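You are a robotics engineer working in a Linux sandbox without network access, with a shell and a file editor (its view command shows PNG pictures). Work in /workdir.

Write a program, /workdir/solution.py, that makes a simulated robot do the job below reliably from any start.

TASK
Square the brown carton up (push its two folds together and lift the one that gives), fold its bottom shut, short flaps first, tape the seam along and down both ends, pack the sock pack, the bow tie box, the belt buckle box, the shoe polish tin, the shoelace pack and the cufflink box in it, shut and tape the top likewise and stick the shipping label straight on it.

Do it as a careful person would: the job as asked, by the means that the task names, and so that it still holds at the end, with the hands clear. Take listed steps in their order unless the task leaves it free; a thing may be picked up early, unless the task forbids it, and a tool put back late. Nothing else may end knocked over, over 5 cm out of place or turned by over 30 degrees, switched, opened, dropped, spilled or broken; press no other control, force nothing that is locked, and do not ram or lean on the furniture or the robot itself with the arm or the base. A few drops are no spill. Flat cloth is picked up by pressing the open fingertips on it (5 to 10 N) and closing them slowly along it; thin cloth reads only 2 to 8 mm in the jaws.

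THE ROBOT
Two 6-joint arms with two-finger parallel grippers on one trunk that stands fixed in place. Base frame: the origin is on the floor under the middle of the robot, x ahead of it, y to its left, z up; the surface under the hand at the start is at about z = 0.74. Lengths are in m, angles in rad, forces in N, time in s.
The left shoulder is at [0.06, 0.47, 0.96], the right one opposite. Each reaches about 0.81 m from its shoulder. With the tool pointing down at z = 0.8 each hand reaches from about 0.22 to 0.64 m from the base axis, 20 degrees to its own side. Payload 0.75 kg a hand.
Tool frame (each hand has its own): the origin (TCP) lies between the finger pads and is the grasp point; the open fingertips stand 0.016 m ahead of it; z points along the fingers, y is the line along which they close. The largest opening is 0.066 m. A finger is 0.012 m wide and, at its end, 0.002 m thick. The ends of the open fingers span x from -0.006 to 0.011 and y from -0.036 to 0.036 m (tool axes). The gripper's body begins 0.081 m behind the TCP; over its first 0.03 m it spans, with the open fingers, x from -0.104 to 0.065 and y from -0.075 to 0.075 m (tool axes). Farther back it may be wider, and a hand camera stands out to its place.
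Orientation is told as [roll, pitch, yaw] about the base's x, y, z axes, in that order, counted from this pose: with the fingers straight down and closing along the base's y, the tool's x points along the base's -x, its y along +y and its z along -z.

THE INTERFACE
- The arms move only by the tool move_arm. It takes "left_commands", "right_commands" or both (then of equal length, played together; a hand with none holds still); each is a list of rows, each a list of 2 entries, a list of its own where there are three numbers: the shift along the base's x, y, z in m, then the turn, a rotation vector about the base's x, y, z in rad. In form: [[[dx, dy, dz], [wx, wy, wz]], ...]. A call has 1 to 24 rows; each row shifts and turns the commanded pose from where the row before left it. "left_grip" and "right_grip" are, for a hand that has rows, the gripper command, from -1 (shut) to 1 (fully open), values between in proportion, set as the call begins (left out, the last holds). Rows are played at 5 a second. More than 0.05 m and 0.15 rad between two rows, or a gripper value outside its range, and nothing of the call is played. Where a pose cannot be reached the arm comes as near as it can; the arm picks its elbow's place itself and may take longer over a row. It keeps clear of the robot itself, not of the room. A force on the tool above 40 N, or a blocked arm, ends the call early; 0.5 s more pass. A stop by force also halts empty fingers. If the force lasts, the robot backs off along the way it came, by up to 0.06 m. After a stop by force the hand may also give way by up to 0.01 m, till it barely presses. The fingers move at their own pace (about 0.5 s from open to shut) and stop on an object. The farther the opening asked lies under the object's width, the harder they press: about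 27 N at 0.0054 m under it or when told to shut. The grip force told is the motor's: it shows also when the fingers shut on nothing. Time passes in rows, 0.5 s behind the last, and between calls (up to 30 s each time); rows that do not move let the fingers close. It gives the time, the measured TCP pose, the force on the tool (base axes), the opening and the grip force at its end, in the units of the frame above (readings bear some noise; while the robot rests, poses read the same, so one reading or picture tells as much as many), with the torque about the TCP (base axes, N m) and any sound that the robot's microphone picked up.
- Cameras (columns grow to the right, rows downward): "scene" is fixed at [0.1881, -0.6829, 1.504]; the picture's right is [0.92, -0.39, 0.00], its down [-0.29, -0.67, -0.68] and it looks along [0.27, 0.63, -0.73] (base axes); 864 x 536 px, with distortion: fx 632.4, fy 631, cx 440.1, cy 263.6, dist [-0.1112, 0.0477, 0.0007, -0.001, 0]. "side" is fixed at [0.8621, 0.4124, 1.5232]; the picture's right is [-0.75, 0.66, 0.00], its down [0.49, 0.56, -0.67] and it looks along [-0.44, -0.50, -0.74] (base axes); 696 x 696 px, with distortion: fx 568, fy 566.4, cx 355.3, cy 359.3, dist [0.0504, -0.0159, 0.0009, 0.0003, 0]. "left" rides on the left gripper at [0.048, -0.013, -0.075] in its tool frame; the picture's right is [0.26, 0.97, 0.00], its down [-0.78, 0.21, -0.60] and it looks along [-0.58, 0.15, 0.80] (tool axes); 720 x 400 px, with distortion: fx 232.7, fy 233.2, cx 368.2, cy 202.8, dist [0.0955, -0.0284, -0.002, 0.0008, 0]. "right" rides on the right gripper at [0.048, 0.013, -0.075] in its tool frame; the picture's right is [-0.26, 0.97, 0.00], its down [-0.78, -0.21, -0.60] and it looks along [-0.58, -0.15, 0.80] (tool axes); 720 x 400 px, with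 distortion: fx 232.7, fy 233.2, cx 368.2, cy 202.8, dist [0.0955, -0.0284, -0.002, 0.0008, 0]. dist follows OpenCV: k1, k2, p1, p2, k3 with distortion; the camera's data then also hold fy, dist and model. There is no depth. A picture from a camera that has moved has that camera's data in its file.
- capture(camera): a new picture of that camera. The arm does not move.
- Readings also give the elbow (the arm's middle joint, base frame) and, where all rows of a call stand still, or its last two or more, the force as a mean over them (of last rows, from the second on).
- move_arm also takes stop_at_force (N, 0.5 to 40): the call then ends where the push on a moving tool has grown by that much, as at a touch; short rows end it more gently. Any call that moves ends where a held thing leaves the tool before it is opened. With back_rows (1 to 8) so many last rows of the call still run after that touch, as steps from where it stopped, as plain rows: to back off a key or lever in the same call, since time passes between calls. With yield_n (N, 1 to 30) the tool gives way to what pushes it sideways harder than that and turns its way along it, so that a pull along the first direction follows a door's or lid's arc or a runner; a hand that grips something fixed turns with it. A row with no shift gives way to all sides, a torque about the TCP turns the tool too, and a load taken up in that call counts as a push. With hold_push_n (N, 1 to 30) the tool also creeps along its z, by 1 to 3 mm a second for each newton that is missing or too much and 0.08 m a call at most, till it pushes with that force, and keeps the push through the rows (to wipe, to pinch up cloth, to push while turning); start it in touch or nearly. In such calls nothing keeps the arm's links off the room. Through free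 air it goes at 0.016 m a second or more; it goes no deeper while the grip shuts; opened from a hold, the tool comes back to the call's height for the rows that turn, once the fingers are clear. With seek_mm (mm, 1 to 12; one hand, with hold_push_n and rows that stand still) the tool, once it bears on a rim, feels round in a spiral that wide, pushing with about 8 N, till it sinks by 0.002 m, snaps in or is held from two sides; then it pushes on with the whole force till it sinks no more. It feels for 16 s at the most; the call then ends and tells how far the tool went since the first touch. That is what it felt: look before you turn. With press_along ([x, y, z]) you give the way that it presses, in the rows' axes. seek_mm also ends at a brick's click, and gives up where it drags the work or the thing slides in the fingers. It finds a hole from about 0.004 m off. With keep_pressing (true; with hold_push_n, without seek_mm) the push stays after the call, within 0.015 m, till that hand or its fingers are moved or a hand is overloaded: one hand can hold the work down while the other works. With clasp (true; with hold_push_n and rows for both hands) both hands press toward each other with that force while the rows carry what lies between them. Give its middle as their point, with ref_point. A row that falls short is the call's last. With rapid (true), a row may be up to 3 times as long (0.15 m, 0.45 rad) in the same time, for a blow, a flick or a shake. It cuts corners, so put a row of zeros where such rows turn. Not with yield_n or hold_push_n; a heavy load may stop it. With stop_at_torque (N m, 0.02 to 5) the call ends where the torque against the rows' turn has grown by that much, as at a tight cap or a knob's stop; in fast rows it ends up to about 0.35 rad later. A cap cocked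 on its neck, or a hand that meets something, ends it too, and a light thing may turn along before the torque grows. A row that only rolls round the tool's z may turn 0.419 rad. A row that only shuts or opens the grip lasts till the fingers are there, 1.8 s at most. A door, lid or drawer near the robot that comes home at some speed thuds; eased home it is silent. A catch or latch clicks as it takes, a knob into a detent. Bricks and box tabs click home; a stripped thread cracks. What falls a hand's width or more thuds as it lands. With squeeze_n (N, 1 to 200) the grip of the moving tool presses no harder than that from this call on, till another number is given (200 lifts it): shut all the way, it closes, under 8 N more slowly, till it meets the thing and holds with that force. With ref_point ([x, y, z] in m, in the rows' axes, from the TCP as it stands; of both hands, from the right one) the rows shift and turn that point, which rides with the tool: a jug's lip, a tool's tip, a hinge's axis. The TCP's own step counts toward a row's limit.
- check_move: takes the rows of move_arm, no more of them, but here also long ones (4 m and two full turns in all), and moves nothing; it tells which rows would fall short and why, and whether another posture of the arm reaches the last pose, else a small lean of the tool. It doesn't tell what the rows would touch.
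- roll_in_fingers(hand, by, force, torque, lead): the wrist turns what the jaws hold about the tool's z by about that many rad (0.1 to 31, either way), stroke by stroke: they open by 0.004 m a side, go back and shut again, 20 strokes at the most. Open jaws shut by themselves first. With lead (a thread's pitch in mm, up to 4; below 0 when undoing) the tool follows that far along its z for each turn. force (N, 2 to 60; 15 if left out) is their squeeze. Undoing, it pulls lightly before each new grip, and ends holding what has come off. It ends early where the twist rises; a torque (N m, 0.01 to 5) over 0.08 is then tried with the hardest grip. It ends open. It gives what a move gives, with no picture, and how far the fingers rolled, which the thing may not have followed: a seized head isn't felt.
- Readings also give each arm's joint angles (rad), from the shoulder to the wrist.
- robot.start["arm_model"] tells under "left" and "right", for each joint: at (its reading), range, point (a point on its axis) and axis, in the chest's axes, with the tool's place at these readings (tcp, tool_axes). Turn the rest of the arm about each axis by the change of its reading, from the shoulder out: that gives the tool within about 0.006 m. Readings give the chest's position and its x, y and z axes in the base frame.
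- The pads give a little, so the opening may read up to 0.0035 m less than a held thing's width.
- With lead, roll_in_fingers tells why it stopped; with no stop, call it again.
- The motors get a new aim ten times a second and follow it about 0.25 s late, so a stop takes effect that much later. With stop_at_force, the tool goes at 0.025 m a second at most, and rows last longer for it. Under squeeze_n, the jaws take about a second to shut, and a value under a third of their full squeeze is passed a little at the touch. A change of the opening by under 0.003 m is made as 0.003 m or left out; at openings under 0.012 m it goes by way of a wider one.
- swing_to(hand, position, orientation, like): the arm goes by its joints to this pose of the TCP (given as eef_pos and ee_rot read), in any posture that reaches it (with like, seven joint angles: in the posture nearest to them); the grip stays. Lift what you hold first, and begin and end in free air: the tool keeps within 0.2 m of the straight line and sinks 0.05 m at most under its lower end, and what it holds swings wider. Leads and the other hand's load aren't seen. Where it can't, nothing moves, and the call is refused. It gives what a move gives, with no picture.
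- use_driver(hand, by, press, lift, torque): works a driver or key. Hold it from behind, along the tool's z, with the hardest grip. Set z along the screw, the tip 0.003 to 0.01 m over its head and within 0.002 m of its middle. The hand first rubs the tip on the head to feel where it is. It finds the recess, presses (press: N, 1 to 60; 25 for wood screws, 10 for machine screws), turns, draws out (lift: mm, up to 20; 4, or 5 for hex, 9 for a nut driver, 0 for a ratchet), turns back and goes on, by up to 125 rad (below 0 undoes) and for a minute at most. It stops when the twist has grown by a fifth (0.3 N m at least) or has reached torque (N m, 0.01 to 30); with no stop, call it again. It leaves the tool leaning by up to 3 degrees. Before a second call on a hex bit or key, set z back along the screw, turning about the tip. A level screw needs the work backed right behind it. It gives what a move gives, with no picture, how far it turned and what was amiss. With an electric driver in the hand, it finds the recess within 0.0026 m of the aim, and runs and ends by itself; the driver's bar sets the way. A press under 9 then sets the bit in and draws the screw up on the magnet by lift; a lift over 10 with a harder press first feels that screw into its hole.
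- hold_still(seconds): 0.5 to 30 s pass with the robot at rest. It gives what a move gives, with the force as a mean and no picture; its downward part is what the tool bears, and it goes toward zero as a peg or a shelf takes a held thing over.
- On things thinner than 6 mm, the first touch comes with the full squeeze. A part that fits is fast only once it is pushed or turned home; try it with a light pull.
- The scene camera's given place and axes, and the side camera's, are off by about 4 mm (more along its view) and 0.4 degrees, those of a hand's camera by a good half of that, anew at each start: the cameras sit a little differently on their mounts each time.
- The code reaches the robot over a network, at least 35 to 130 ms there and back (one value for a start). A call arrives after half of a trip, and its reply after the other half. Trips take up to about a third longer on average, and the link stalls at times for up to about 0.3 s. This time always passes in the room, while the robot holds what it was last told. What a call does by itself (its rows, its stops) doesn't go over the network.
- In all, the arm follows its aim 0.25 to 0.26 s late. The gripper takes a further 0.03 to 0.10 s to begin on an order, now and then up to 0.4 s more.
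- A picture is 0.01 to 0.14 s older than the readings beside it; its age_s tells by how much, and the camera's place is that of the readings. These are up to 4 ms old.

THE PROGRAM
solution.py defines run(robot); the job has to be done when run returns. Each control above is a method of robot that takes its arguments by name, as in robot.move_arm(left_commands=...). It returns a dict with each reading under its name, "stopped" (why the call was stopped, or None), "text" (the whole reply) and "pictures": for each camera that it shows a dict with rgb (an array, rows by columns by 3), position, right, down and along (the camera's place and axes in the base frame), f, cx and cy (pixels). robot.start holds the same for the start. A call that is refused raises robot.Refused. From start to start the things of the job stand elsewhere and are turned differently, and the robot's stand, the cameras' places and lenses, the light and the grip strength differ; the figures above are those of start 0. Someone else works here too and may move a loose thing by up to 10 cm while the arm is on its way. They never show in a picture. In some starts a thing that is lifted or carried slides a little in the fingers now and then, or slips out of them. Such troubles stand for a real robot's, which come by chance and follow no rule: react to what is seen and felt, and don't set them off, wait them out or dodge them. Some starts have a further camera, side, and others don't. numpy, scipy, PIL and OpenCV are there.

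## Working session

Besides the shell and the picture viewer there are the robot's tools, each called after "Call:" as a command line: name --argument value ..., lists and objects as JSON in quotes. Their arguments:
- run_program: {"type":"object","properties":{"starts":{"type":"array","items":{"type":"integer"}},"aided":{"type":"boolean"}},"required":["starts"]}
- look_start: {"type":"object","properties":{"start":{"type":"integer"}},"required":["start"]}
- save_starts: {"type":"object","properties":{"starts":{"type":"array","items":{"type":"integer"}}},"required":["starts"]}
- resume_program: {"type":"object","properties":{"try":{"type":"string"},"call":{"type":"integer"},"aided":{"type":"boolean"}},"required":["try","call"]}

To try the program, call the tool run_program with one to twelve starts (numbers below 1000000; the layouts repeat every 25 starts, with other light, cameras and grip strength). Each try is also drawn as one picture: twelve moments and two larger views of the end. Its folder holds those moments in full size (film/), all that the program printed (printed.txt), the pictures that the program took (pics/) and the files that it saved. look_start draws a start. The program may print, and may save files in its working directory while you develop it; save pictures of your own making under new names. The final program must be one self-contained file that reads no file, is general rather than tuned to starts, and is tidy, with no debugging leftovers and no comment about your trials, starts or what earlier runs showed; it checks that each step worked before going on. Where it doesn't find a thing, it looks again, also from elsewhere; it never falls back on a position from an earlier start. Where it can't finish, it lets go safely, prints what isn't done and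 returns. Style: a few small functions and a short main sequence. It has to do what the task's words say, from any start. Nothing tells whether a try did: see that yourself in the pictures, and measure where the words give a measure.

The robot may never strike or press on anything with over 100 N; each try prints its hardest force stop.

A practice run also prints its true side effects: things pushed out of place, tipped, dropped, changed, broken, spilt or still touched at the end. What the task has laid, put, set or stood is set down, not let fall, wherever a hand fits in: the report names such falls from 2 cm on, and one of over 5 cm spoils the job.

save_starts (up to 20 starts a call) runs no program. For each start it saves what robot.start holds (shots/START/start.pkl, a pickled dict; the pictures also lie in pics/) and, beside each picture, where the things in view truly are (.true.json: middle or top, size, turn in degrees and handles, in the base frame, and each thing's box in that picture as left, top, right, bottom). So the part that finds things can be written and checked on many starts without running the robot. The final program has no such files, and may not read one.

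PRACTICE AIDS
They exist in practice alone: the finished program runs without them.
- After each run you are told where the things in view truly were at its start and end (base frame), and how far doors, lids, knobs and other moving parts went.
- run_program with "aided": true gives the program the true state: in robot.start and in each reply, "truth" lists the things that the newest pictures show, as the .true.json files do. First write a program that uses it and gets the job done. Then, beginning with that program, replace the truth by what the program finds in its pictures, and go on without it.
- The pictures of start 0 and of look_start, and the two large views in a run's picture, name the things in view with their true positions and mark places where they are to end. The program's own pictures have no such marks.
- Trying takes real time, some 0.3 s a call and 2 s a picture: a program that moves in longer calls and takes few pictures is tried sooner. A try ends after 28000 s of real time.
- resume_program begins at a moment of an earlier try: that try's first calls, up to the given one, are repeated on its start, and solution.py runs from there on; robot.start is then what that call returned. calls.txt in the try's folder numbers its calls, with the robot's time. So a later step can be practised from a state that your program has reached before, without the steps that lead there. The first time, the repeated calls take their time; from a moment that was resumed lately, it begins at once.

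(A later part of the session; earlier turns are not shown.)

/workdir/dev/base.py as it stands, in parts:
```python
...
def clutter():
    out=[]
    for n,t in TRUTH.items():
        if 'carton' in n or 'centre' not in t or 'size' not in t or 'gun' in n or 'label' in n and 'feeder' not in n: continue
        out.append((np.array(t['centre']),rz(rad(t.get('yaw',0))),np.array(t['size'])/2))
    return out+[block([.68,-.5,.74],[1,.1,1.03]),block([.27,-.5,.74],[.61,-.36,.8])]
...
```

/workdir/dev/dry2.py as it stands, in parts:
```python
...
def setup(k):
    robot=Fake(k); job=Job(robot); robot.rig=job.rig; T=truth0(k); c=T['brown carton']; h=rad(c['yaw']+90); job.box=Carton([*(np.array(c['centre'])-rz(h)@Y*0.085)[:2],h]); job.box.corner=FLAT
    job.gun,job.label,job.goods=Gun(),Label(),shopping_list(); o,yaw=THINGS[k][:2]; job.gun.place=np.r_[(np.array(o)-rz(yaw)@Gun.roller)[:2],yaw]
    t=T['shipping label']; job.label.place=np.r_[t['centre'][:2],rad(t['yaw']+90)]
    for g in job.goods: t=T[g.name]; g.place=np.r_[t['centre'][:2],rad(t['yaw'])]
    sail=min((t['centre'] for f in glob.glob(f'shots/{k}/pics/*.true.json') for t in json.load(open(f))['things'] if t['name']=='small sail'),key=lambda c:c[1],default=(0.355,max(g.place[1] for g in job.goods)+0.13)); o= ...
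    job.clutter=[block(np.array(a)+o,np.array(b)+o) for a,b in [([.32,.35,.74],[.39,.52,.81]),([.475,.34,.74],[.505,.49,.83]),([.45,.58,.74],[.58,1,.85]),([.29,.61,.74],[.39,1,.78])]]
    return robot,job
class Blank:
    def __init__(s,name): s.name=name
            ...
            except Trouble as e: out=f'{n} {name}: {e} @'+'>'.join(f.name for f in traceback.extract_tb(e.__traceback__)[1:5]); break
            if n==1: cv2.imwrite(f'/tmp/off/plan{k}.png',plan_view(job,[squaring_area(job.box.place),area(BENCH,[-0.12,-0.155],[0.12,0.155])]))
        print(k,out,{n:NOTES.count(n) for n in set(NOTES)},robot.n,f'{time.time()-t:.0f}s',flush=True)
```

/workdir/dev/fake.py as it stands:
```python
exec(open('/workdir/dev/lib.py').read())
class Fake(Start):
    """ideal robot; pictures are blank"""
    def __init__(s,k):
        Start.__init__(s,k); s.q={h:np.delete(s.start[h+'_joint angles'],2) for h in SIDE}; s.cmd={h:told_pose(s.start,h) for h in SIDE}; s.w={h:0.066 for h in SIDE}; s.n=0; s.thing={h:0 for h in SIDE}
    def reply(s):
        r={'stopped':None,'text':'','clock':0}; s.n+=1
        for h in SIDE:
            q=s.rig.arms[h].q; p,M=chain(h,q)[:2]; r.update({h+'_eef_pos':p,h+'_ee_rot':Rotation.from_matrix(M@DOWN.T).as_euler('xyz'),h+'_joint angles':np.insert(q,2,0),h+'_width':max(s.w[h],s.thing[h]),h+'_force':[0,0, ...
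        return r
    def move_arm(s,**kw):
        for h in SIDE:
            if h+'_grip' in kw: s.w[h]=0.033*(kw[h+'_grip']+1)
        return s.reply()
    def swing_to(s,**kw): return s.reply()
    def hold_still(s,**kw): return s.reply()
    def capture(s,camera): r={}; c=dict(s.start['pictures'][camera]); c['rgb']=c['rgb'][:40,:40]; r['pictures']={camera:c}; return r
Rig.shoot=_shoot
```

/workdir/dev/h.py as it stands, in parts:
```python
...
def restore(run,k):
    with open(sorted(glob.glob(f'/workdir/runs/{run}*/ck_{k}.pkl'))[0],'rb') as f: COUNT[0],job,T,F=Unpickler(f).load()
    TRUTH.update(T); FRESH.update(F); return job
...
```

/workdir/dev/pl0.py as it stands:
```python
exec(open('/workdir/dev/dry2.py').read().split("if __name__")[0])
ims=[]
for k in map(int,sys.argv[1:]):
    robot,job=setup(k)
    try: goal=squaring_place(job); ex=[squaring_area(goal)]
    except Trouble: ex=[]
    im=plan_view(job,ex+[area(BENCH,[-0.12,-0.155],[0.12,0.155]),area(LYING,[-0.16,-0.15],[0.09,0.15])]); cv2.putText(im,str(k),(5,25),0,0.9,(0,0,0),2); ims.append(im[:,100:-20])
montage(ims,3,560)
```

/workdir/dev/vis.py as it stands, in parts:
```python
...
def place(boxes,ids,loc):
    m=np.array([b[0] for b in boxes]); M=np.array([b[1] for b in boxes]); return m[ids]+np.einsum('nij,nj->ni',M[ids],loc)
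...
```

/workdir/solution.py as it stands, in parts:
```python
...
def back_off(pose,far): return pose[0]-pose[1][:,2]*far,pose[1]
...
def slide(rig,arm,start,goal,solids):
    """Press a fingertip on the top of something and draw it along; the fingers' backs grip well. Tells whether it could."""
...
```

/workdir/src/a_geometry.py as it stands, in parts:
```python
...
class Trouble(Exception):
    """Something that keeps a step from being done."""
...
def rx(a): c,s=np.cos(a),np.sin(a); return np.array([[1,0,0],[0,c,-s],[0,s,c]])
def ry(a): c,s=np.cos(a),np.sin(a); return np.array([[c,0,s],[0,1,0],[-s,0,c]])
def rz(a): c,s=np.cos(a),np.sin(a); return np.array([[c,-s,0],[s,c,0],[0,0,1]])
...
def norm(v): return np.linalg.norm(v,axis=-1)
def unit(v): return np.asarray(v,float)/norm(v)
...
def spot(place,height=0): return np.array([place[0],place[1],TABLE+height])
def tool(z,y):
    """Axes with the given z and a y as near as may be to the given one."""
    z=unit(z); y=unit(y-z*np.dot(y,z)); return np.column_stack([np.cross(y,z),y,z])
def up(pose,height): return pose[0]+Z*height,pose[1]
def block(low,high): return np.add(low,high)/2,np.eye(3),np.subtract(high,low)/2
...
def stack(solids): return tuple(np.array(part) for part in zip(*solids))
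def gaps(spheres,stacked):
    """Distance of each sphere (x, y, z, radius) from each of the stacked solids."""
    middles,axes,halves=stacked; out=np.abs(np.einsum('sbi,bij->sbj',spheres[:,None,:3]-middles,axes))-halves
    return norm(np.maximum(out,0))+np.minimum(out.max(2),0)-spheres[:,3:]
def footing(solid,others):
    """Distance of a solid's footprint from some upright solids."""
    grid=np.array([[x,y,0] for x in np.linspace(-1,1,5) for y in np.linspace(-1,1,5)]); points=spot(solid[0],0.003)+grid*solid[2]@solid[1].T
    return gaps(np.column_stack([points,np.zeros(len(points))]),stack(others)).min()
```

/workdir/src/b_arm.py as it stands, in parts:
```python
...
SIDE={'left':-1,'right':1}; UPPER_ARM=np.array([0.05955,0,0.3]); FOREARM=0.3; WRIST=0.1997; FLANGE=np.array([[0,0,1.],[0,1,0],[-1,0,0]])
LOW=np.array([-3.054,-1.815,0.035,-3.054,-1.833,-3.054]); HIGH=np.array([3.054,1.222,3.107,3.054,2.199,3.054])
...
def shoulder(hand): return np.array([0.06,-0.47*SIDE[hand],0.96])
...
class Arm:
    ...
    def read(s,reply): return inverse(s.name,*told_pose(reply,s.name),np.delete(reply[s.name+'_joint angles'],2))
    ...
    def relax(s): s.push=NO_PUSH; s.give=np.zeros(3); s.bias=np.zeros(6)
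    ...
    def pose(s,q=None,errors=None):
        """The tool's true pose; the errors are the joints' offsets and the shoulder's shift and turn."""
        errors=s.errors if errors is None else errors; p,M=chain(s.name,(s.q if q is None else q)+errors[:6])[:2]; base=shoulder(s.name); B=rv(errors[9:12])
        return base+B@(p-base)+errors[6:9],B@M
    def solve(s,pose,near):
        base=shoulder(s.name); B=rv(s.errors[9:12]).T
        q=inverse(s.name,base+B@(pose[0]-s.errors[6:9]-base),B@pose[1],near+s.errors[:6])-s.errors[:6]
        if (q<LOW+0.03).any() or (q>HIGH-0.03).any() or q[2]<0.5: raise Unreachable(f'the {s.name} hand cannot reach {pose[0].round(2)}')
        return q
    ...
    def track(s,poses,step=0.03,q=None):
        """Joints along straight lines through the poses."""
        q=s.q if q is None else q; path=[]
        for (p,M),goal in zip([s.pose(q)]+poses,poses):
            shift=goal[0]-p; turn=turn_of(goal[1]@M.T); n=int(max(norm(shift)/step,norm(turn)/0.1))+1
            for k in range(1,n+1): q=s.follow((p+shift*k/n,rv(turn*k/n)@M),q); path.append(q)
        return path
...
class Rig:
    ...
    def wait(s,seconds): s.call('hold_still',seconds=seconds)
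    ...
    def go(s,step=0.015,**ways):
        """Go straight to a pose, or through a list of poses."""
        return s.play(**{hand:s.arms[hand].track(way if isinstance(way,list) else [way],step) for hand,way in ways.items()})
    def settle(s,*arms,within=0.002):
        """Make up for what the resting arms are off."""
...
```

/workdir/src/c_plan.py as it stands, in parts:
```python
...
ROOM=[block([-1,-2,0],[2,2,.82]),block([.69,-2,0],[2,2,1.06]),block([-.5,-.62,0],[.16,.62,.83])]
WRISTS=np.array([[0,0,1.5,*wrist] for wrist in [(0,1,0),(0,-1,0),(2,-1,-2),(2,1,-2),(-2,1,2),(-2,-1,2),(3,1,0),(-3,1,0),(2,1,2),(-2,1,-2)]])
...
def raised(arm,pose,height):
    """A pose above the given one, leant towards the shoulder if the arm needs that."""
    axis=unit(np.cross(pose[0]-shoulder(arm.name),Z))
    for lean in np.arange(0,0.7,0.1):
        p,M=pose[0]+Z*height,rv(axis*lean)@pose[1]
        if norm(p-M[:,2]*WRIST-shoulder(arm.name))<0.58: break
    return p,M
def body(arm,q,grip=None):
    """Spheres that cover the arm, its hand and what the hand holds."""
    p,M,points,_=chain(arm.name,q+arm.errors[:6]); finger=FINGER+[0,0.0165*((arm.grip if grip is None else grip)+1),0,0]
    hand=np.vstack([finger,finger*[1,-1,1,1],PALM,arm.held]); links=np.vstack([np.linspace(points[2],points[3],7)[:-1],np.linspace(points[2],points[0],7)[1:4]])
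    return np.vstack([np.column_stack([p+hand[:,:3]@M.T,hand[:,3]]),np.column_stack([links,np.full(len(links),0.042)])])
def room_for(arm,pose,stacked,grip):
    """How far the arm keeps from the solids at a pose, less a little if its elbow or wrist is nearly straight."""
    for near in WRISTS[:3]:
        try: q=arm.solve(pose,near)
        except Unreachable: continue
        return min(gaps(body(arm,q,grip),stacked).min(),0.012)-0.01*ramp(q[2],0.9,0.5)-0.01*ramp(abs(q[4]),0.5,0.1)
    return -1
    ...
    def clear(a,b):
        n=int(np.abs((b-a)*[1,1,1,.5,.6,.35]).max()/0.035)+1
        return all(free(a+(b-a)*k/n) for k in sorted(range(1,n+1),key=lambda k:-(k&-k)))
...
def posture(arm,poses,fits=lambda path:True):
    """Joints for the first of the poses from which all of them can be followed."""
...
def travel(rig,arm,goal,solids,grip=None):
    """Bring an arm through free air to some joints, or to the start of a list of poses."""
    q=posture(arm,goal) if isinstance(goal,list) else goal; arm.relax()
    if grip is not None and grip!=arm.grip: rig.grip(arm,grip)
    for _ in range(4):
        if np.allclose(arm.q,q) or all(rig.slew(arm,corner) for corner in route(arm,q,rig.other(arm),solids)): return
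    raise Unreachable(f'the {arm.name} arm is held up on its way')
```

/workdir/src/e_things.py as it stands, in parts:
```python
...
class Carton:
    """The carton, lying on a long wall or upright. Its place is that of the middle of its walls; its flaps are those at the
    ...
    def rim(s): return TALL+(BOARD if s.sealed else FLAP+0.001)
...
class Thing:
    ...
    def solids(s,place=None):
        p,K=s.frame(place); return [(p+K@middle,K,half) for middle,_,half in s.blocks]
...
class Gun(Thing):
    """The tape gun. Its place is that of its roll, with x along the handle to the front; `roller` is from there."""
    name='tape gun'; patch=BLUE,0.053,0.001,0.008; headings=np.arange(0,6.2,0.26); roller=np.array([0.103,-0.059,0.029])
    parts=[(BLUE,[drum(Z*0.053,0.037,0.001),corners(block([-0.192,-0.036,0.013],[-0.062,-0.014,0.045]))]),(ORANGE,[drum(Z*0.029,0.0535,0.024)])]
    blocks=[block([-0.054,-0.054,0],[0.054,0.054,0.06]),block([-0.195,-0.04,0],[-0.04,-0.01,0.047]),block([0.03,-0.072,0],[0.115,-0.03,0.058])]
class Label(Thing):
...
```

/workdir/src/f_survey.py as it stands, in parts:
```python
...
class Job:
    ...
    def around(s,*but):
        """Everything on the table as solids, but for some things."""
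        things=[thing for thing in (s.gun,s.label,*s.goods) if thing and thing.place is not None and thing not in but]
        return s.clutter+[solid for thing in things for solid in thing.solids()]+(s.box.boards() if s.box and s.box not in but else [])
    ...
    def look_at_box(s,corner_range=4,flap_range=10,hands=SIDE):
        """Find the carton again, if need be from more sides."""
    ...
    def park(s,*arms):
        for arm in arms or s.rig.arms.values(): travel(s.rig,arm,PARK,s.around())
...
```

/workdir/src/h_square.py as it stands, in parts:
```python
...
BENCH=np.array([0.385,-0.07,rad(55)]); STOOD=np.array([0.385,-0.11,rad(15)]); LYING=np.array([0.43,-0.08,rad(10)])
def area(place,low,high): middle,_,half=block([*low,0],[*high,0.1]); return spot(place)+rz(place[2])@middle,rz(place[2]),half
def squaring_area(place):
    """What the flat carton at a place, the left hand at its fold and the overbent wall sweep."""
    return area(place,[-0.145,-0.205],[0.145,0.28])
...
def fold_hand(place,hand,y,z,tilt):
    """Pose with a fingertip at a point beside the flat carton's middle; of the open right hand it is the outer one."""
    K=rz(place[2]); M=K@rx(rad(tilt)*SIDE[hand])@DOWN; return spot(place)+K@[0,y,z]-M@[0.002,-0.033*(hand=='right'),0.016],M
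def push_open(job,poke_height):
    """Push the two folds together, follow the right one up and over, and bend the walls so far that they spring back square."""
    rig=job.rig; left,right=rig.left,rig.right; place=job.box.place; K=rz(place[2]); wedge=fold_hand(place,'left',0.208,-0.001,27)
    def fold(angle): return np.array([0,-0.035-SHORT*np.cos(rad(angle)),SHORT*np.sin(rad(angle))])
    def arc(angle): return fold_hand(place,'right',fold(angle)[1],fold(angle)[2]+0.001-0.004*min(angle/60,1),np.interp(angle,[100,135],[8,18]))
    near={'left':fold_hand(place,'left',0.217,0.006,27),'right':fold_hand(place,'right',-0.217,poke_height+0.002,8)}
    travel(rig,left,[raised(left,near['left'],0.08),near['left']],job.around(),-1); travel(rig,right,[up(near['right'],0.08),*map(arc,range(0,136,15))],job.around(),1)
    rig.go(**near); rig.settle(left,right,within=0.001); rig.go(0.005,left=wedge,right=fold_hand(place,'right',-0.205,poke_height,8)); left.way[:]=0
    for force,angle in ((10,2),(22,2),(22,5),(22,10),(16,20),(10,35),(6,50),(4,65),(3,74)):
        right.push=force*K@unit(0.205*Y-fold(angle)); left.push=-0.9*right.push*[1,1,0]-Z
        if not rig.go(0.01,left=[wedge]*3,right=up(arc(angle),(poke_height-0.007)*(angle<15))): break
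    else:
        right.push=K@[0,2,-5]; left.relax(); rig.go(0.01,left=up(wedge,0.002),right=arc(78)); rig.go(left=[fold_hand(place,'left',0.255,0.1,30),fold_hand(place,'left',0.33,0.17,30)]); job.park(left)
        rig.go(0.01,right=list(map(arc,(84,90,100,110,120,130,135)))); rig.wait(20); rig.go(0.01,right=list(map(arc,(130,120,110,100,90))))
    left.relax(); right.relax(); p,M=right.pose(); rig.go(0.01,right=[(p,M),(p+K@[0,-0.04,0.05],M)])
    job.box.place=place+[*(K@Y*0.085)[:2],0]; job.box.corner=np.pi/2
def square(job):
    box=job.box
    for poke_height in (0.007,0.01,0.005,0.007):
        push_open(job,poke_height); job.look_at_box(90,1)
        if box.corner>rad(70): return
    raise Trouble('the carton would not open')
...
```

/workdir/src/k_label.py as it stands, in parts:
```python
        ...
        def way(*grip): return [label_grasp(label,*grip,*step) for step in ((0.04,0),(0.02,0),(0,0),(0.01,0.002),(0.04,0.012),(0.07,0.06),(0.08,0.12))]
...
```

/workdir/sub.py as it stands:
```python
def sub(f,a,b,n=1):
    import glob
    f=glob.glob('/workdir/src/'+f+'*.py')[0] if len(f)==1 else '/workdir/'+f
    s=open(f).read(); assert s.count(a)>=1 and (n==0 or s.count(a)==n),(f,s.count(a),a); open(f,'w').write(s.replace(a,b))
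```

View /workdir/v/m.png

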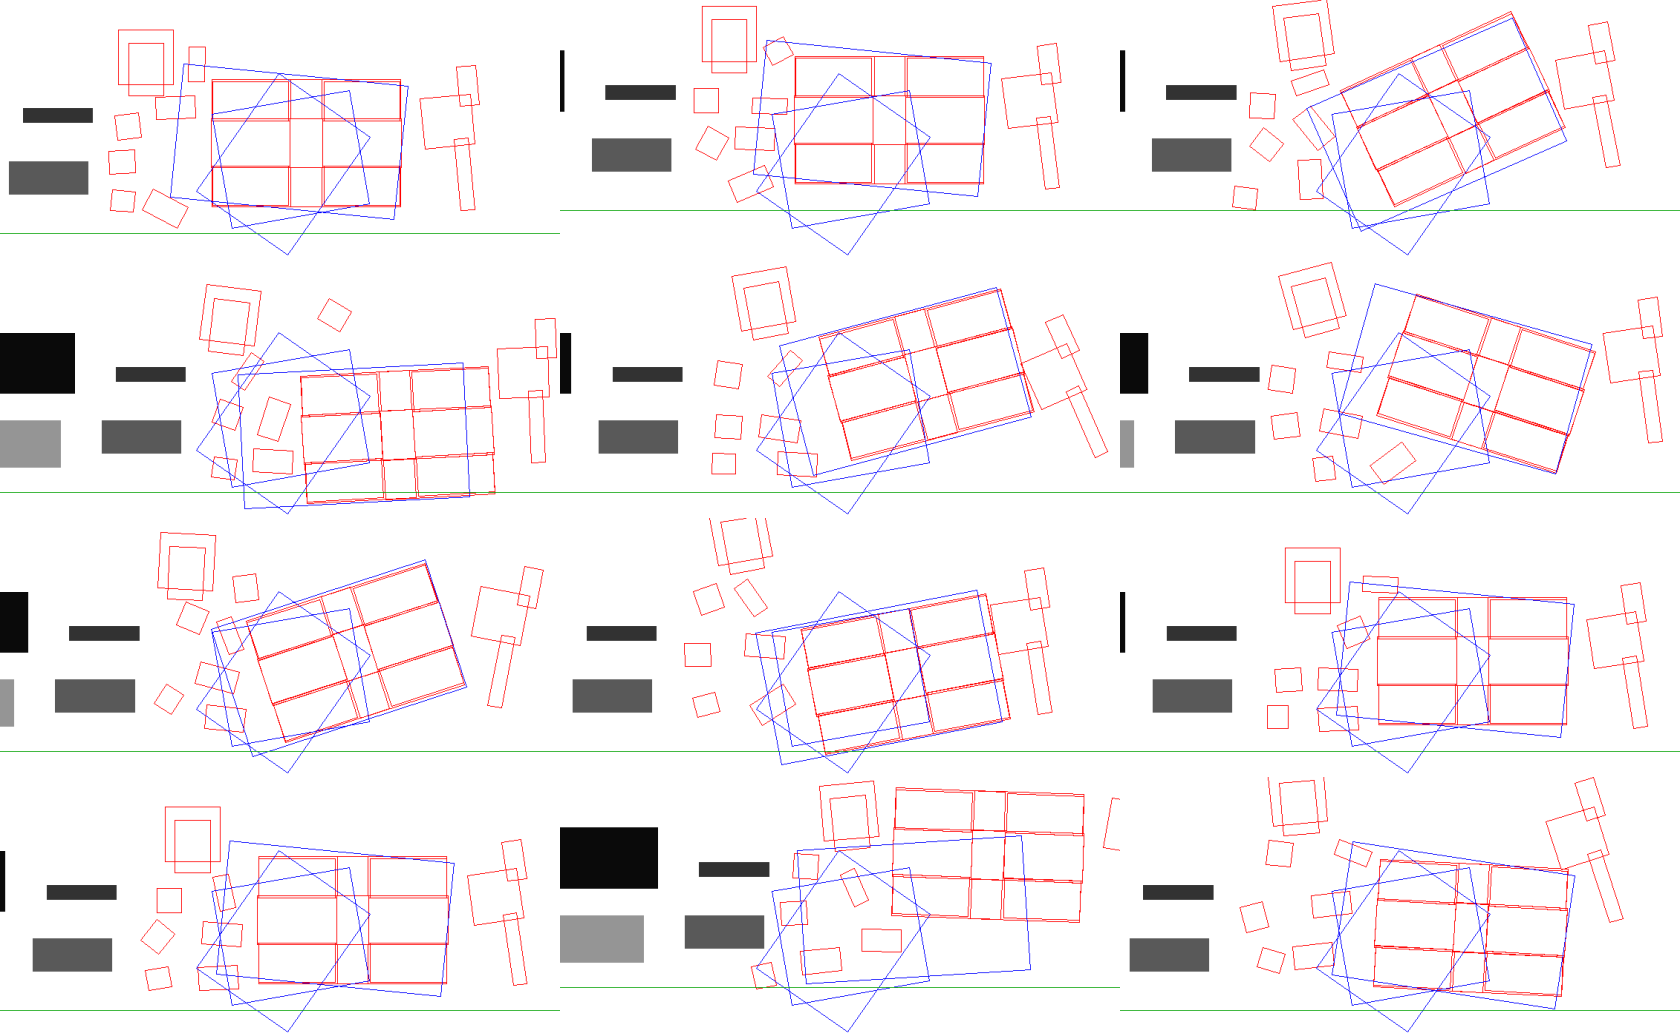

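```bash
cd /workdir; cat > /tmp/x.py <<'E'
exec(open('/workdir/dev/dry2.py').read().split("if __name__")[0])
for k in range(25):
    robot,job=setup(k); rig=job.rig; place=job.box.place; st=stack(job.around(job.box,*job.goods)+ROOM[1:])
    def fold(angle): return np.array([0,-0.035-SHORT*np.cos(rad(angle)),SHORT*np.sin(rad(angle))])
    def arc(angle): return fold_hand(place,'right',fold(angle)[1],fold(angle)[2]+0.001-0.004*min(angle/60,1),np.interp(angle,[100,135],[8,18]))
    def q2(arm,pose,grip):
        w=pose[0]-pose[1][:,2]*WRIST-shoulder(arm.name)
        try: q=arm.solve(pose,WRISTS[0]); return f'{norm(w):.3f}/{q[2]:.2f}/{q[4]:.1f}/{gaps(body(arm,q,grip),st).min()*1000:3.0f}'
        except Unreachable: return f'{norm(w):.3f}/ unreach    '
    print(f'{k:2d}',place[:2],f'{deg(place[2]):4.0f}','L',q2(rig.left,fold_hand(place,'left',0.208,-0.001,27),-1),'R',q2(rig.right,fold_hand(place,'right',-0.217,0.009,8),1),q2(rig.right,arc(90),1),q2(rig.right,arc(135),1),f'{footing(squaring_area(place),job.label.solids())*1000:.0f}',job.edge.round(3))
E
python3 /tmp/x.py
```

```text
 0 [ 0.48 -0.17]    0 L 0.539/1.14/0.8/ 19 R 0.431/1.76/0.8/ -0 0.526/1.23/1.3/ 81 0.560/0.98/1.2/ 81 6 0.285
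 1 [ 0.504 -0.177]   25 L 0.487/1.47/0.4/ 90 R 0.546/1.10/1.2/-19 0.555/1.02/1.4/ 58 0.555/1.02/1.3/ 99 74 0.285
 2 [ 0.359 -0.317]    3 L 0.560/0.98/0.7/ 83 R 0.319/2.23/0.6/ 37 0.366/2.04/1.1/201 0.378/1.99/0.8/176 66 0.235
 3 [ 0.49  -0.249]   15 L 0.552/1.05/0.7/ 43 R 0.488/1.47/1.0/  0 0.507/1.35/1.3/ 69 0.511/1.33/1.1/ 94 42 0.235
 4 [ 0.471 -0.249]  -18 L 0.665/ unreach     R 0.347/2.12/0.6/ 57 0.475/1.54/1.2/101 0.517/1.29/1.0/ 71 59 0.235
 5 [ 0.448 -0.226]   18 L 0.502/1.39/0.5/ 87 R 0.458/1.62/0.9/ 11 0.483/1.49/1.2/111 0.488/1.46/1.1/141 83 0.235
 6 [ 0.402 -0.204]   11 L 0.471/1.55/0.4/126 R 0.389/1.94/0.7/-15 0.453/1.65/1.2/157 0.473/1.55/1.0/175 155 0.235
 7 [ 0.43 -0.22]    0 L 0.535/1.17/0.7/ 19 R 0.374/2.01/0.7/  5 0.462/1.61/1.2/131 0.491/1.45/1.0/131 6 0.235
 8 [ 0.43 -0.22]    0 L 0.535/1.17/0.7/ 19 R 0.374/2.01/0.7/  7 0.462/1.61/1.2/131 0.491/1.45/1.0/131 6 0.235
 9 [ 0.571 -0.382]   -2 L 0.757/ unreach     R 0.521/1.27/1.1/ -3 0.541/1.13/1.4/ -9 0.545/1.10/1.2/-13 -3 0.285
10 [ 0.414 -0.216]   -3 L 0.533/1.19/0.7/ 90 R 0.347/2.12/0.6/ 49 0.449/1.67/1.1/149 0.483/1.49/1.0/144 80 0.235
11 [ 0.48 -0.17]    0 L 0.539/1.14/0.8/ 19 R 0.431/1.76/0.8/ 10 0.526/1.23/1.3/ 81 0.560/0.98/1.2/ 81 6 0.285
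12 [ 0.372 -0.249]   20 L 0.480/1.51/0.4/ 60 R 0.388/1.95/0.8/ 32 0.412/1.84/1.1/188 0.416/1.82/0.9/164 160 0.235
13 [ 0.399 -0.252]  -20 L 0.623/ unreach     R 0.268/2.42/0.4/ 93 0.414/1.84/1.0/175 0.459/1.62/0.8/142 129 0.235
14 [ 0.48 -0.22]    0 L 0.571/0.87/0.9/ 19 R 0.424/1.79/0.8/  3 0.503/1.38/1.2/ 81 0.530/1.21/1.1/ 81 6 0.285
15 [ 0.387 -0.179]   13 L 0.437/1.72/0.3/ 95 R 0.386/1.95/0.7/ 53 0.456/1.63/1.2/172 0.479/1.51/1.0/186 80 0.235
16 [ 0.501 -0.224]    5 L 0.571/0.88/0.9/ 27 R 0.463/1.60/0.9/-10 0.522/1.26/1.3/ 58 0.541/1.13/1.2/ 67 36 0.235
17 [ 0.386 -0.25 ]    5 L 0.514/1.31/0.6/ 94 R 0.347/2.12/0.6/ 29 0.415/1.83/1.1/173 0.437/1.73/0.9/182 93 0.235
18 [ 0.436 -0.157]  -11 L 0.546/1.09/0.9/  4 R 0.352/2.10/0.6/ 71 0.494/1.43/1.2/131 0.541/1.13/1.1/112 -3 0.285
19 [ 0.533 -0.301]   -3 L 0.677/ unreach     R 0.466/1.58/0.9/-22 0.519/1.28/1.3/ 30 0.537/1.16/1.2/ 25 41 0.285
20 [ 0.462 -0.174]    4 L 0.512/1.33/0.7/ 55 R 0.427/1.77/0.8/  1 0.512/1.32/1.3/ 98 0.541/1.13/1.1/105 46 0.285
21 [ 0.435 -0.178]    3 L 0.499/1.40/0.6/ 11 R 0.397/1.91/0.7/  4 0.488/1.46/1.2/125 0.520/1.28/1.1/130 -3 0.235
22 [ 0.48 -0.17]    0 L 0.539/1.14/0.8/ 19 R 0.431/1.76/0.8/  2 0.526/1.23/1.3/ 81 0.560/0.98/1.2/ 81 6 0.285
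23 [ 0.48 -0.17]    0 L 0.539/1.14/0.8/ 19 R 0.431/1.76/0.8/  6 0.526/1.23/1.3/ 81 0.560/0.98/1.2/ 81 6 0.285
24 [ 0.43 -0.12]    0 L 0.469/1.57/0.6/ 19 R 0.396/1.91/0.7/  2 0.516/1.30/1.3/131 0.558/1.00/1.1/131 6 0.235
```

```bash
cd /workdir; python3 - <<'E'
exec(open('/workdir/sub.py').read())
sub('e',"blocks=[block([-0.054,-0.054,0],[0.054,0.054,0.06]),block([-0.195","blocks=[block([-x,-y,0],[x,y,0.056]) for x,y in ((0.054,0.022),(0.04,0.04),(0.022,0.054))]+[block([-0.195")
s=open('src/h_square.py').read()
a=s.index('def squaring_area'); b=s.index('def push_open')
new='''def wedge_pose(place,y=0.208,z=-0.001):
    """The shut left hand's pose with its tips at the flat carton's left fold."""
    K=rz(place[2]); M=K@rx(rad(-27))@DOWN; return spot(place)+K@[0,y,z]-M@[0.002,0,0.016],M
def right_fold(angle): return np.array([0,-0.035-SHORT*np.cos(rad(angle)),SHORT*np.sin(rad(angle))])
def crook_pose(place,angle,back=0,lift=0):
    """The open right hand's pose with its outer fingertip at the right fold, when the walls have opened by some degrees."""
    K=rz(place[2]); M=K@rx(rad(np.interp(angle,[100,135],[8,18])))@DOWN
    return spot(place,lift+0.001-0.004*min(angle/60,1))+K@(right_fold(angle)-Y*back)-M@[0.002,-0.033,0.016],M
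def can_square(job,place,margin):
    """Whether both hands can work at the folds of the flat carton at a place, and its walls have room to be overbent."""
    fixed=job.around(job.box,*job.goods); left,right=job.rig.left,job.rig.right
    poses=[(left,wedge_pose(place,0.217,0.006),0.556),(right,crook_pose(place,0,0.012,0.008),0.565),(right,crook_pose(place,135),0.565)]
    if place[0]<0.35+margin or any(norm(p-M[:,2]*WRIST-shoulder(arm.name))>far-margin for arm,(p,M),far in poses): return False
    return footing(area(place,[-0.14,-0.195],[0.14,0.275]),fixed)>margin and all(room_for(arm,pose,stack(fixed),SIDE[arm.name])>margin/2-0.002 for arm,pose,_ in poses)
def squaring_place(job):
    """The flat carton's place if it can be squared there, or else the nearest one where it can."""
    if can_square(job,job.box.place,0): return job.box.place.copy()
    shifts=np.mgrid[-0.2:0.11:0.01,-0.1:0.25:0.01,-0.6:0.61:0.05].reshape(3,-1).T
    for shift in shifts[np.argsort(norm(shifts*[1,1,0.15]))]:
        if can_square(job,job.box.place+shift,0.012): return job.box.place+shift
    raise Trouble('there is no room to square the carton')
def make_room(job):
    """Put the goods out of the way and draw the flat carton to where it can be squared."""
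    box=job.box; goal=squaring_place(job); zone=[area(place,[-0.145,-0.205],[0.145,0.215]) for place in np.linspace(box.place,goal,4)]
    zone+=[area(goal,[-0.145,0],[0.145,0.25]),area(goal,[-0.04,0],[0.04,0.285])]
    clear(job,zone+[area(BENCH,[-0.11,-0.145],[0.11,0.145]),area(LYING,[-0.155,-0.14],[0.075,0.14])])
    for _ in range(8):
        pulls=[[spot(place,0.011)+rz(place[2])@Y*0.135*end for place in (box.place,goal)] for end in (1,-1)]
        start,end=max(pulls,key=lambda pull:norm(pull[1]-pull[0])+5*(pull[1]-pull[0])@(pull[0]-spot(box.place,0.011))*(norm(pull[1]-pull[0])>0.012))
        if norm(end-start)<0.02 and can_square(job,box.place,0): return
        if not slide(job.rig,job.rig.right,start,end,job.around(box)): break
        box.place[:2]+=(end-start)[:2]/2; job.look_at_box(0.1,0.1,['right'])
    raise Trouble('the flat carton could not be drawn into reach')
'''
s=s[:a]+new+s[b:]
a=s.index('def push_open'); b=s.index('def square(job)')
new='''def push_open(job,poke_height):
    """Push the two folds together, follow the right one up and over, and bend the walls so far that they spring back square."""
    rig=job.rig; left,right=rig.left,rig.right; place=job.box.place; K=rz(place[2]); wedge=wedge_pose(place)
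    def arc(*angles): return [crook_pose(place,angle) for angle in angles]
    near={'left':wedge_pose(place,0.217,0.006),'right':crook_pose(place,0,0.012,poke_height+0.001)}
    travel(rig,left,[raised(left,near['left'],0.08),near['left']],job.around(),-1); travel(rig,right,[up(near['right'],0.08)]+arc(*range(0,136,15)),job.around(),1)
    rig.go(**near); rig.settle(left,right,within=0.001); rig.go(0.005,left=wedge,right=crook_pose(place,0,0,poke_height-0.001)); left.way[:]=0
    for force,angle in ((10,2),(22,2),(22,5),(22,10),(16,20),(10,35),(6,50),(4,65),(3,74)):
        right.push=force*K@unit(0.205*Y-right_fold(angle)); left.push=-0.9*right.push*[1,1,0]-Z
        if not rig.go(0.01,left=[wedge]*3,right=crook_pose(place,angle,0,(poke_height-0.007)*(angle<15))): break
    else:
        right.push=K@[0,2,-5]; left.relax(); rig.go(0.01,left=up(wedge,0.002),right=arc(78)); rig.go(left=[wedge_pose(place,0.255,0.1),raised(left,wedge_pose(place,0.33,0.17),0)]); job.park(left)
        rig.go(0.01,right=arc(84,90,100,110,120,130,135)); rig.wait(20); rig.go(0.01,right=arc(130,120,110,100,90))
    left.relax(); right.relax(); p,M=right.pose(); rig.go(0.01,right=[(p,M),(p+K@[0,-0.04,0.05],M)])
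    job.box.place=place+[*(K@Y*0.085)[:2],0]; job.box.corner=np.pi/2
'''
s=s[:a]+new+s[b:]
open('src/h_square.py','w').write(s)
s=open('dev/dry2.py').read()
s=s.replace("[squaring_area(job.box.place),area(BENCH,[-0.12,-0.155],[0.12,0.155])]","[area(BENCH,[-0.11,-0.145],[0.11,0.145])]")
s=s.replace("    return robot,job\nclass Blank","    if k==9: j=restore('066',1); job.clutter=[c for c in j.clutter if c[0][0]>0.32]\n    return robot,job\nclass Blank")
open('dev/dry2.py','w').write(s)
s=open('dev/pl0.py').read()
s=s.replace("[squaring_area(goal)]","[area(goal,[-0.145,-0.205],[0.145,0.25])]").replace("[-0.12,-0.155],[0.12,0.155]","[-0.11,-0.145],[0.11,0.145]").replace("area(LYING,[-0.16,-0.15],[0.09,0.15])","area(LYING,[-0.155,-0.14],[0.075,0.14])")
open('dev/pl0.py','w').write(s)
E
./dry 3; python3 dev/pl0.py 9 19 4
```

```text
0 3 stand it on its top flaps: the right hand cannot pass [ 0.41 -0.11  1.03] @upright>stand_up>travel>posture {'slide': 1, 'aside': 4} 97 1s
1 3 stand it on its top flaps: the right hand cannot pass [ 0.4  -0.13  1.03] @upright>stand_up>travel>posture {} 31 0s
2 ok {'aside': 5} 116 2s
3 3 stand it on its top flaps: the right hand cannot reach [ 0.31 -0.25  0.92] @upright>stand_up>travel>posture {'aside': 3} 68 1s
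4 ok {'drag': 2, 'aside': 3} 115 2s
5 3 stand it on its top flaps: the right hand cannot reach [ 0.47 -0.1   1.02] @upright>stand_up>travel>posture {'aside': 3} 70 1s
6 ok {'drag': 2, 'aside': 2} 106 1s
7 ok {'aside': 3} 86 1s
8 ok {'aside': 3} 89 1s
9 3 stand it on its top flaps: the right hand cannot pass [ 0.4  -0.18  1.03] @upright>stand_up>travel>posture {'slide': 1, 'drag': 1, 'aside': 6} 147 3s
10 1 make room: there is no room to grasp the shoelace pack @make_room>clear>take>free_up {'aside': 3} 30 1s
11 3 stand it on its top flaps: the right hand cannot pass [ 0.41 -0.11  1.03] @upright>stand_up>travel>posture {'aside': 2} 56 1s
12 3 stand it on its top flaps: the right hand cannot reach [ 0.19 -0.27  0.92] @upright>stand_up>travel>posture {'aside': 3} 68 1s
13 ok {'drag': 1, 'slide': 1, 'aside': 3} 116 2s
14 3 stand it on its top flaps: the right hand cannot pass [ 0.4  -0.14  1.03] @upright>stand_up>travel>posture {'drag': 2, 'aside': 2} 79 1s
15 ok {'aside': 2} 72 1s
16 3 stand it on its top flaps: the right hand cannot pass [ 0.41 -0.13  1.03] @upright>stand_up>travel>posture {'drag': 1, 'aside': 3} 83 1s
17 ok {'aside': 3} 90 1s
18 3 stand it on its top flaps: the right hand cannot reach [ 0.38 -0.1   1.03] @upright>stand_up>travel>posture {'drag': 1, 'aside': 2} 71 1s
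19 3 stand it on its top flaps: the right hand cannot reach [ 0.37 -0.2   0.92] @upright>stand_up>travel>posture {'drag': 1, 'aside': 4} 102 2s
20 3 stand it on its top flaps: the right hand cannot pass [ 0.39 -0.11  1.03] @upright>stand_up>travel>posture {'slide': 1, 'aside': 2} 67 1s
21 3 stand it on its top flaps: the right hand cannot reach [ 0.37 -0.11  1.03] @upright>stand_up>travel>posture {'aside': 2} 58 1s
22 3 stand it on its top flaps: the right hand cannot pass [ 0.41 -0.11  1.03] @upright>stand_up>travel>posture {'aside': 3} 69 1s
23 1 make room: there is no room to put the shoelace pack aside @make_room>clear>free_place>free_place {'aside': 3} 33 1s
24 1 make room: there is no room to grasp the shoelace pack @make_room>clear>take>free_up {'aside': 1} 4 0s
```

View /workdir/v/m.png

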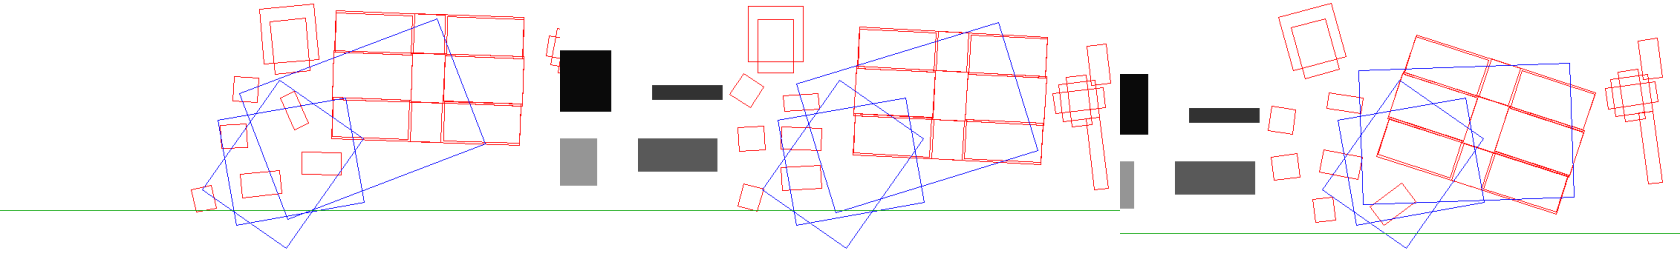

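```bash
cd /workdir; cat > /tmp/x.py <<'E'
exec(open('/workdir/dev/dry2.py').read().split("if __name__")[0])
j=restore('066',1); print(len(j.clutter),j.edge,[ (c[0].round(2),c[2].round(2)) for c in j.clutter[:3]],j.clutter[-1])
robot,job=setup(24); right=job.rig.right
def way(box,spin,early,ST):
    half=SHORT/2+BOARD; hinge=np.array([-TALL/2,0,half-BOARD/2])
    def pinch(part):
        tilt=part*np.pi/2; place=box.place+(ST-box.place)*min(1,part*early); K=rz(place[2])@ry(tilt); F=K@ry(rad(20)*np.sin(tilt)**2*min(1,9*(1-part)))
        middle=spot(place,half*np.cos(tilt)+(box.rim()-TALL/2)*np.sin(tilt)+0.012*min(10*part,10*(1-part),1)); return middle+K@hinge+F@[-0.05,-0.01,0],F@tool(rz(rad(spin))@X,-Z)
    w=[pinch(k/18) for k in range(19)]; return [back_off(w[0],0.06)]+w
for ST in ([0.385,-0.11,rad(15)],[0.385,-0.15,rad(15)],[0.37,-0.15,rad(25)]):
  for spin in (25,10):
    print(ST,spin)
    for h in (-10,0,10,20):
        row=''
        for y in (-0.04,-0.1,-0.16,-0.22):
            for x in (0.36,0.39,0.42,0.45,0.48,0.51):
                box=Carton([x,y,rad(h)]); w=way(box,spin,2,np.array(ST))
                try: q=posture(right,w); P=np.array(right.track(w[1:],q=q)); row+='%d'%min(9,P[:,2].min()*10) 
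                except Unreachable: row+='.'
            row+=' '
        print('  ',h,row)
E
python3 /tmp/x.py
```

```text
Traceback (most recent call last):
  File "/tmp/x.py", line 2, in <module>
    j=restore('066',1); print(len(j.clutter),j.edge,[ (c[0].round(2),c[2].round(2)) for c in j.clutter[:3]],j.clutter[-1])
                                             ^^^^^^
AttributeError: 'Job' object has no attribute 'edge'
```

```bash
cd /workdir; sed -i "s/^j=restore('066',1); print.*/j=restore('066',1); print(len(j.clutter),j.clutter[:2])/" /tmp/x.py; python3 /tmp/x.py
```

```text
0 []
[0.385, -0.11, np.float64(0.2617993877991494)] 25
   -10 555555 555555 555555 555555 
   0 555555 555555 555555 555555 
   10 555555 555555 5555.5 55..55 
   20 5555.5 55.555 ..5555 ...5.5 
[0.385, -0.11, np.float64(0.2617993877991494)] 10
   -10 ...... ...... ...... ...... 
   0 ...... ...... ...... ...... 
   10 ...... ...... ...... ...... 
   20 ...... ...... ...... ...... 
[0.385, -0.15, np.float64(0.2617993877991494)] 25
   -10 777777 777777 777777 777777 
   0 777777 777777 777777 777777 
   10 777777 7777.7 77.777 .77.77 
   20 77.777 .77777 7777.7 ...777 
[0.385, -0.15, np.float64(0.2617993877991494)] 10
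   -10 ...... ...... ...... ...... 
   0 ...... ...... ...... ...... 
   10 ...... ...... ...... ...... 
   20 ...... ...... ...... ...... 
[0.37, -0.15, np.float64(0.4363323129985824)] 25
   -10 777777 77777. 777.77 77.777 
   0 777.77 7.7777 .77777 77777. 
   10 777777 77777. 777... 7..... 
   20 777... 7..... ...... ...... 
[0.37, -0.15, np.float64(0.4363323129985824)] 10
   -10 ...... ...... ...... ...... 
   0 ...... ...... ...... ...... 
   10 ...... ...... ...... ...... 
   20 ...... ...... ...... ...... 
```

```bash
cd /workdir; cat > /tmp/y.py <<'E'
exec(open('/tmp/x.py').read().split("for ST in")[0].replace("print(len","(len"))
for ST in ([0.385,-0.15,rad(15)],[0.385,-0.15,rad(5)],):
  for spin in (20,25,35):
    print(ST,spin)
    for h in (-10,0,10,20):
        row=''; r2=''
        for y in (-0.04,-0.1,-0.16,-0.22):
            for x in (0.36,0.39,0.42,0.45,0.48,0.51):
                box=Carton([x,y,rad(h)]); w=way(box,spin,2,np.array(ST))
                try: q=posture(right,w); P=np.array([q]+right.track(w[1:],q=q)); row+='%d'%min(9,np.abs(P[:,4]).min()*10); r2+='%d'%min(9,np.minimum(P-LOW,HIGH-P)[:,[0,1,3,4,5]].min()*20)
                except Unreachable: row+='.'; r2+='.'
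            row+=' '; r2+=' '
        print('  %3d'%h,row,'|',r2)
box=Carton([.428,-.053,rad(2)]); w=way(box,25,1,np.array([0.385,-0.11,rad(15)])); q=posture(right,w); print(np.array([q]+right.track(w[1:],q=q))[::4])
E
python3 /tmp/y.py
```

```text
[0.385, -0.15, np.float64(0.2617993877991494)] 20
  -10 444433 444333 433333 333332  | 888888 888888 888888 888888 
    0 433333 333332 333222 332221  | 888888 888888 888888 888887 
   10 333222 322221 222211 22111.  | 888888 888887 888753 88631. 
   20 222111 22111. 111.00 ....00  | 887542 87531. 741.46 ....24 
[0.385, -0.15, np.float64(0.2617993877991494)] 25
  -10 332222 322222 222221 222111  | 999999 999999 999999 999999 
    0 222211 222111 211110 111000  | 999999 999999 999998 999845 
   10 211110 1110.0 10.000 .00.00  | 999986 9997.9 99.456 .11.24 
   20 10.000 .00000 0000.0 ...111  | 86.899 .44678 0013.2 ...122 
[0.385, -0.15, np.float64(0.2617993877991494)] 35
  -10 000000 000000 00000. 000011  | 444444 444442 44437. 444444 
    0 000000 000.11 0.1111 1..222  | 444994 437.44 0.4444 2..134 
   10 0.1111 111122 .12222 ...333  | 7.4444 444444 .01344 ...134 
   20 112222 222233 ..3333 .33444  | 444444 234444 ..2444 .13444 
[0.385, -0.15, np.float64(0.08726646259971647)] 20
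  -10 555555 555555 555544 555444  | 999999 999999 999999 999999 
    0 555544 554444 544444 444433  | 999999 999999 999999 999997 
   10 444443 444433 443333 43332.  | 999999 999987 999753 98631. 
   20 443332 33332. 332... ......  | 997542 97531. 841... ...... 
[0.385, -0.15, np.float64(0.08726646259971647)] 25
  -10 444443 444433 443333 433333  | 999999 999999 999999 999999 
    0 443333 333333 333322 333222  | 999999 999999 999998 999864 
   10 333322 332222 322221 222...  | 999986 999754 997420 752... 
   20 22221. 222... 21.... ...000  | 86421. 742... 40.... ...135 
[0.385, -0.15, np.float64(0.08726646259971647)] 35
  -10 111111 11110. 1110.0 10.000  | 999999 99999. 9999.4 99.456 
    0 110..0 10.000 .00000 000000  | 999..9 99.489 .45567 544134 
   10 .00000 000000 0000.0 ...111  | .78999 455678 4013.6 ...135 
   20 000..0 00.011 ..1112 .11222  | 667..7 23.677 ..2467 .13456 Traceback (most recent call last):
  File "/tmp/y.py", line 14, in <module>
    box=Carton([.428,-.053,rad(2)]); w=way(box,25,1,np.array([0.385,-0.11,rad(15)])); q=posture(right,w); print(np.array([q]+right.track(w[1:],q=q))[::4])
                                                                                        ~~~~~~~^^^^^^^^^
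  File "/workdir/src/c_plan.py", line 70, in posture
    if not paths: raise trouble
                  ^^^^^^^^^^^^^
  File "/workdir/src/c_plan.py", line 67, in posture
    if not any(np.allclose(q,other) for other in seen): seen.append(q); paths.append(np.array([q]+arm.track(poses[1:],q=q)))
                                                                                                  ~~~~~~~~~^^^^^^^^^^^^^^^
  File "/workdir/src/b_arm.py", line 61, in track
    for k in range(1,n+1): q=s.follow((p+shift*k/n,rv(turn*k/n)@M),q); path.append(q)
                             ~~~~~~~~^^^^^^^^^^^^^^^^^^^^^^^^^^^^^^^^
  File "/workdir/src/b_arm.py", line 45, in follow
    q=s.solve(pose,last)
  File "/workdir/src/b_arm.py", line 40, in solve
    if (q<LOW+0.03).any() or (q>HIGH-0.03).any() or q[2]<0.5: raise Unreachable(f'the {s.name} hand cannot reach {pose[0].round(2)}')
                                                              ^^^^^^^^^^^^^^^^^^^^^^^^^^^^^^^^^^^^^^^^^^^^^^^^^^^^^^^^^^^^^^^^^^^^^^^
Unreachable: the right hand cannot reach [ 0.37 -0.09  1.03]
```

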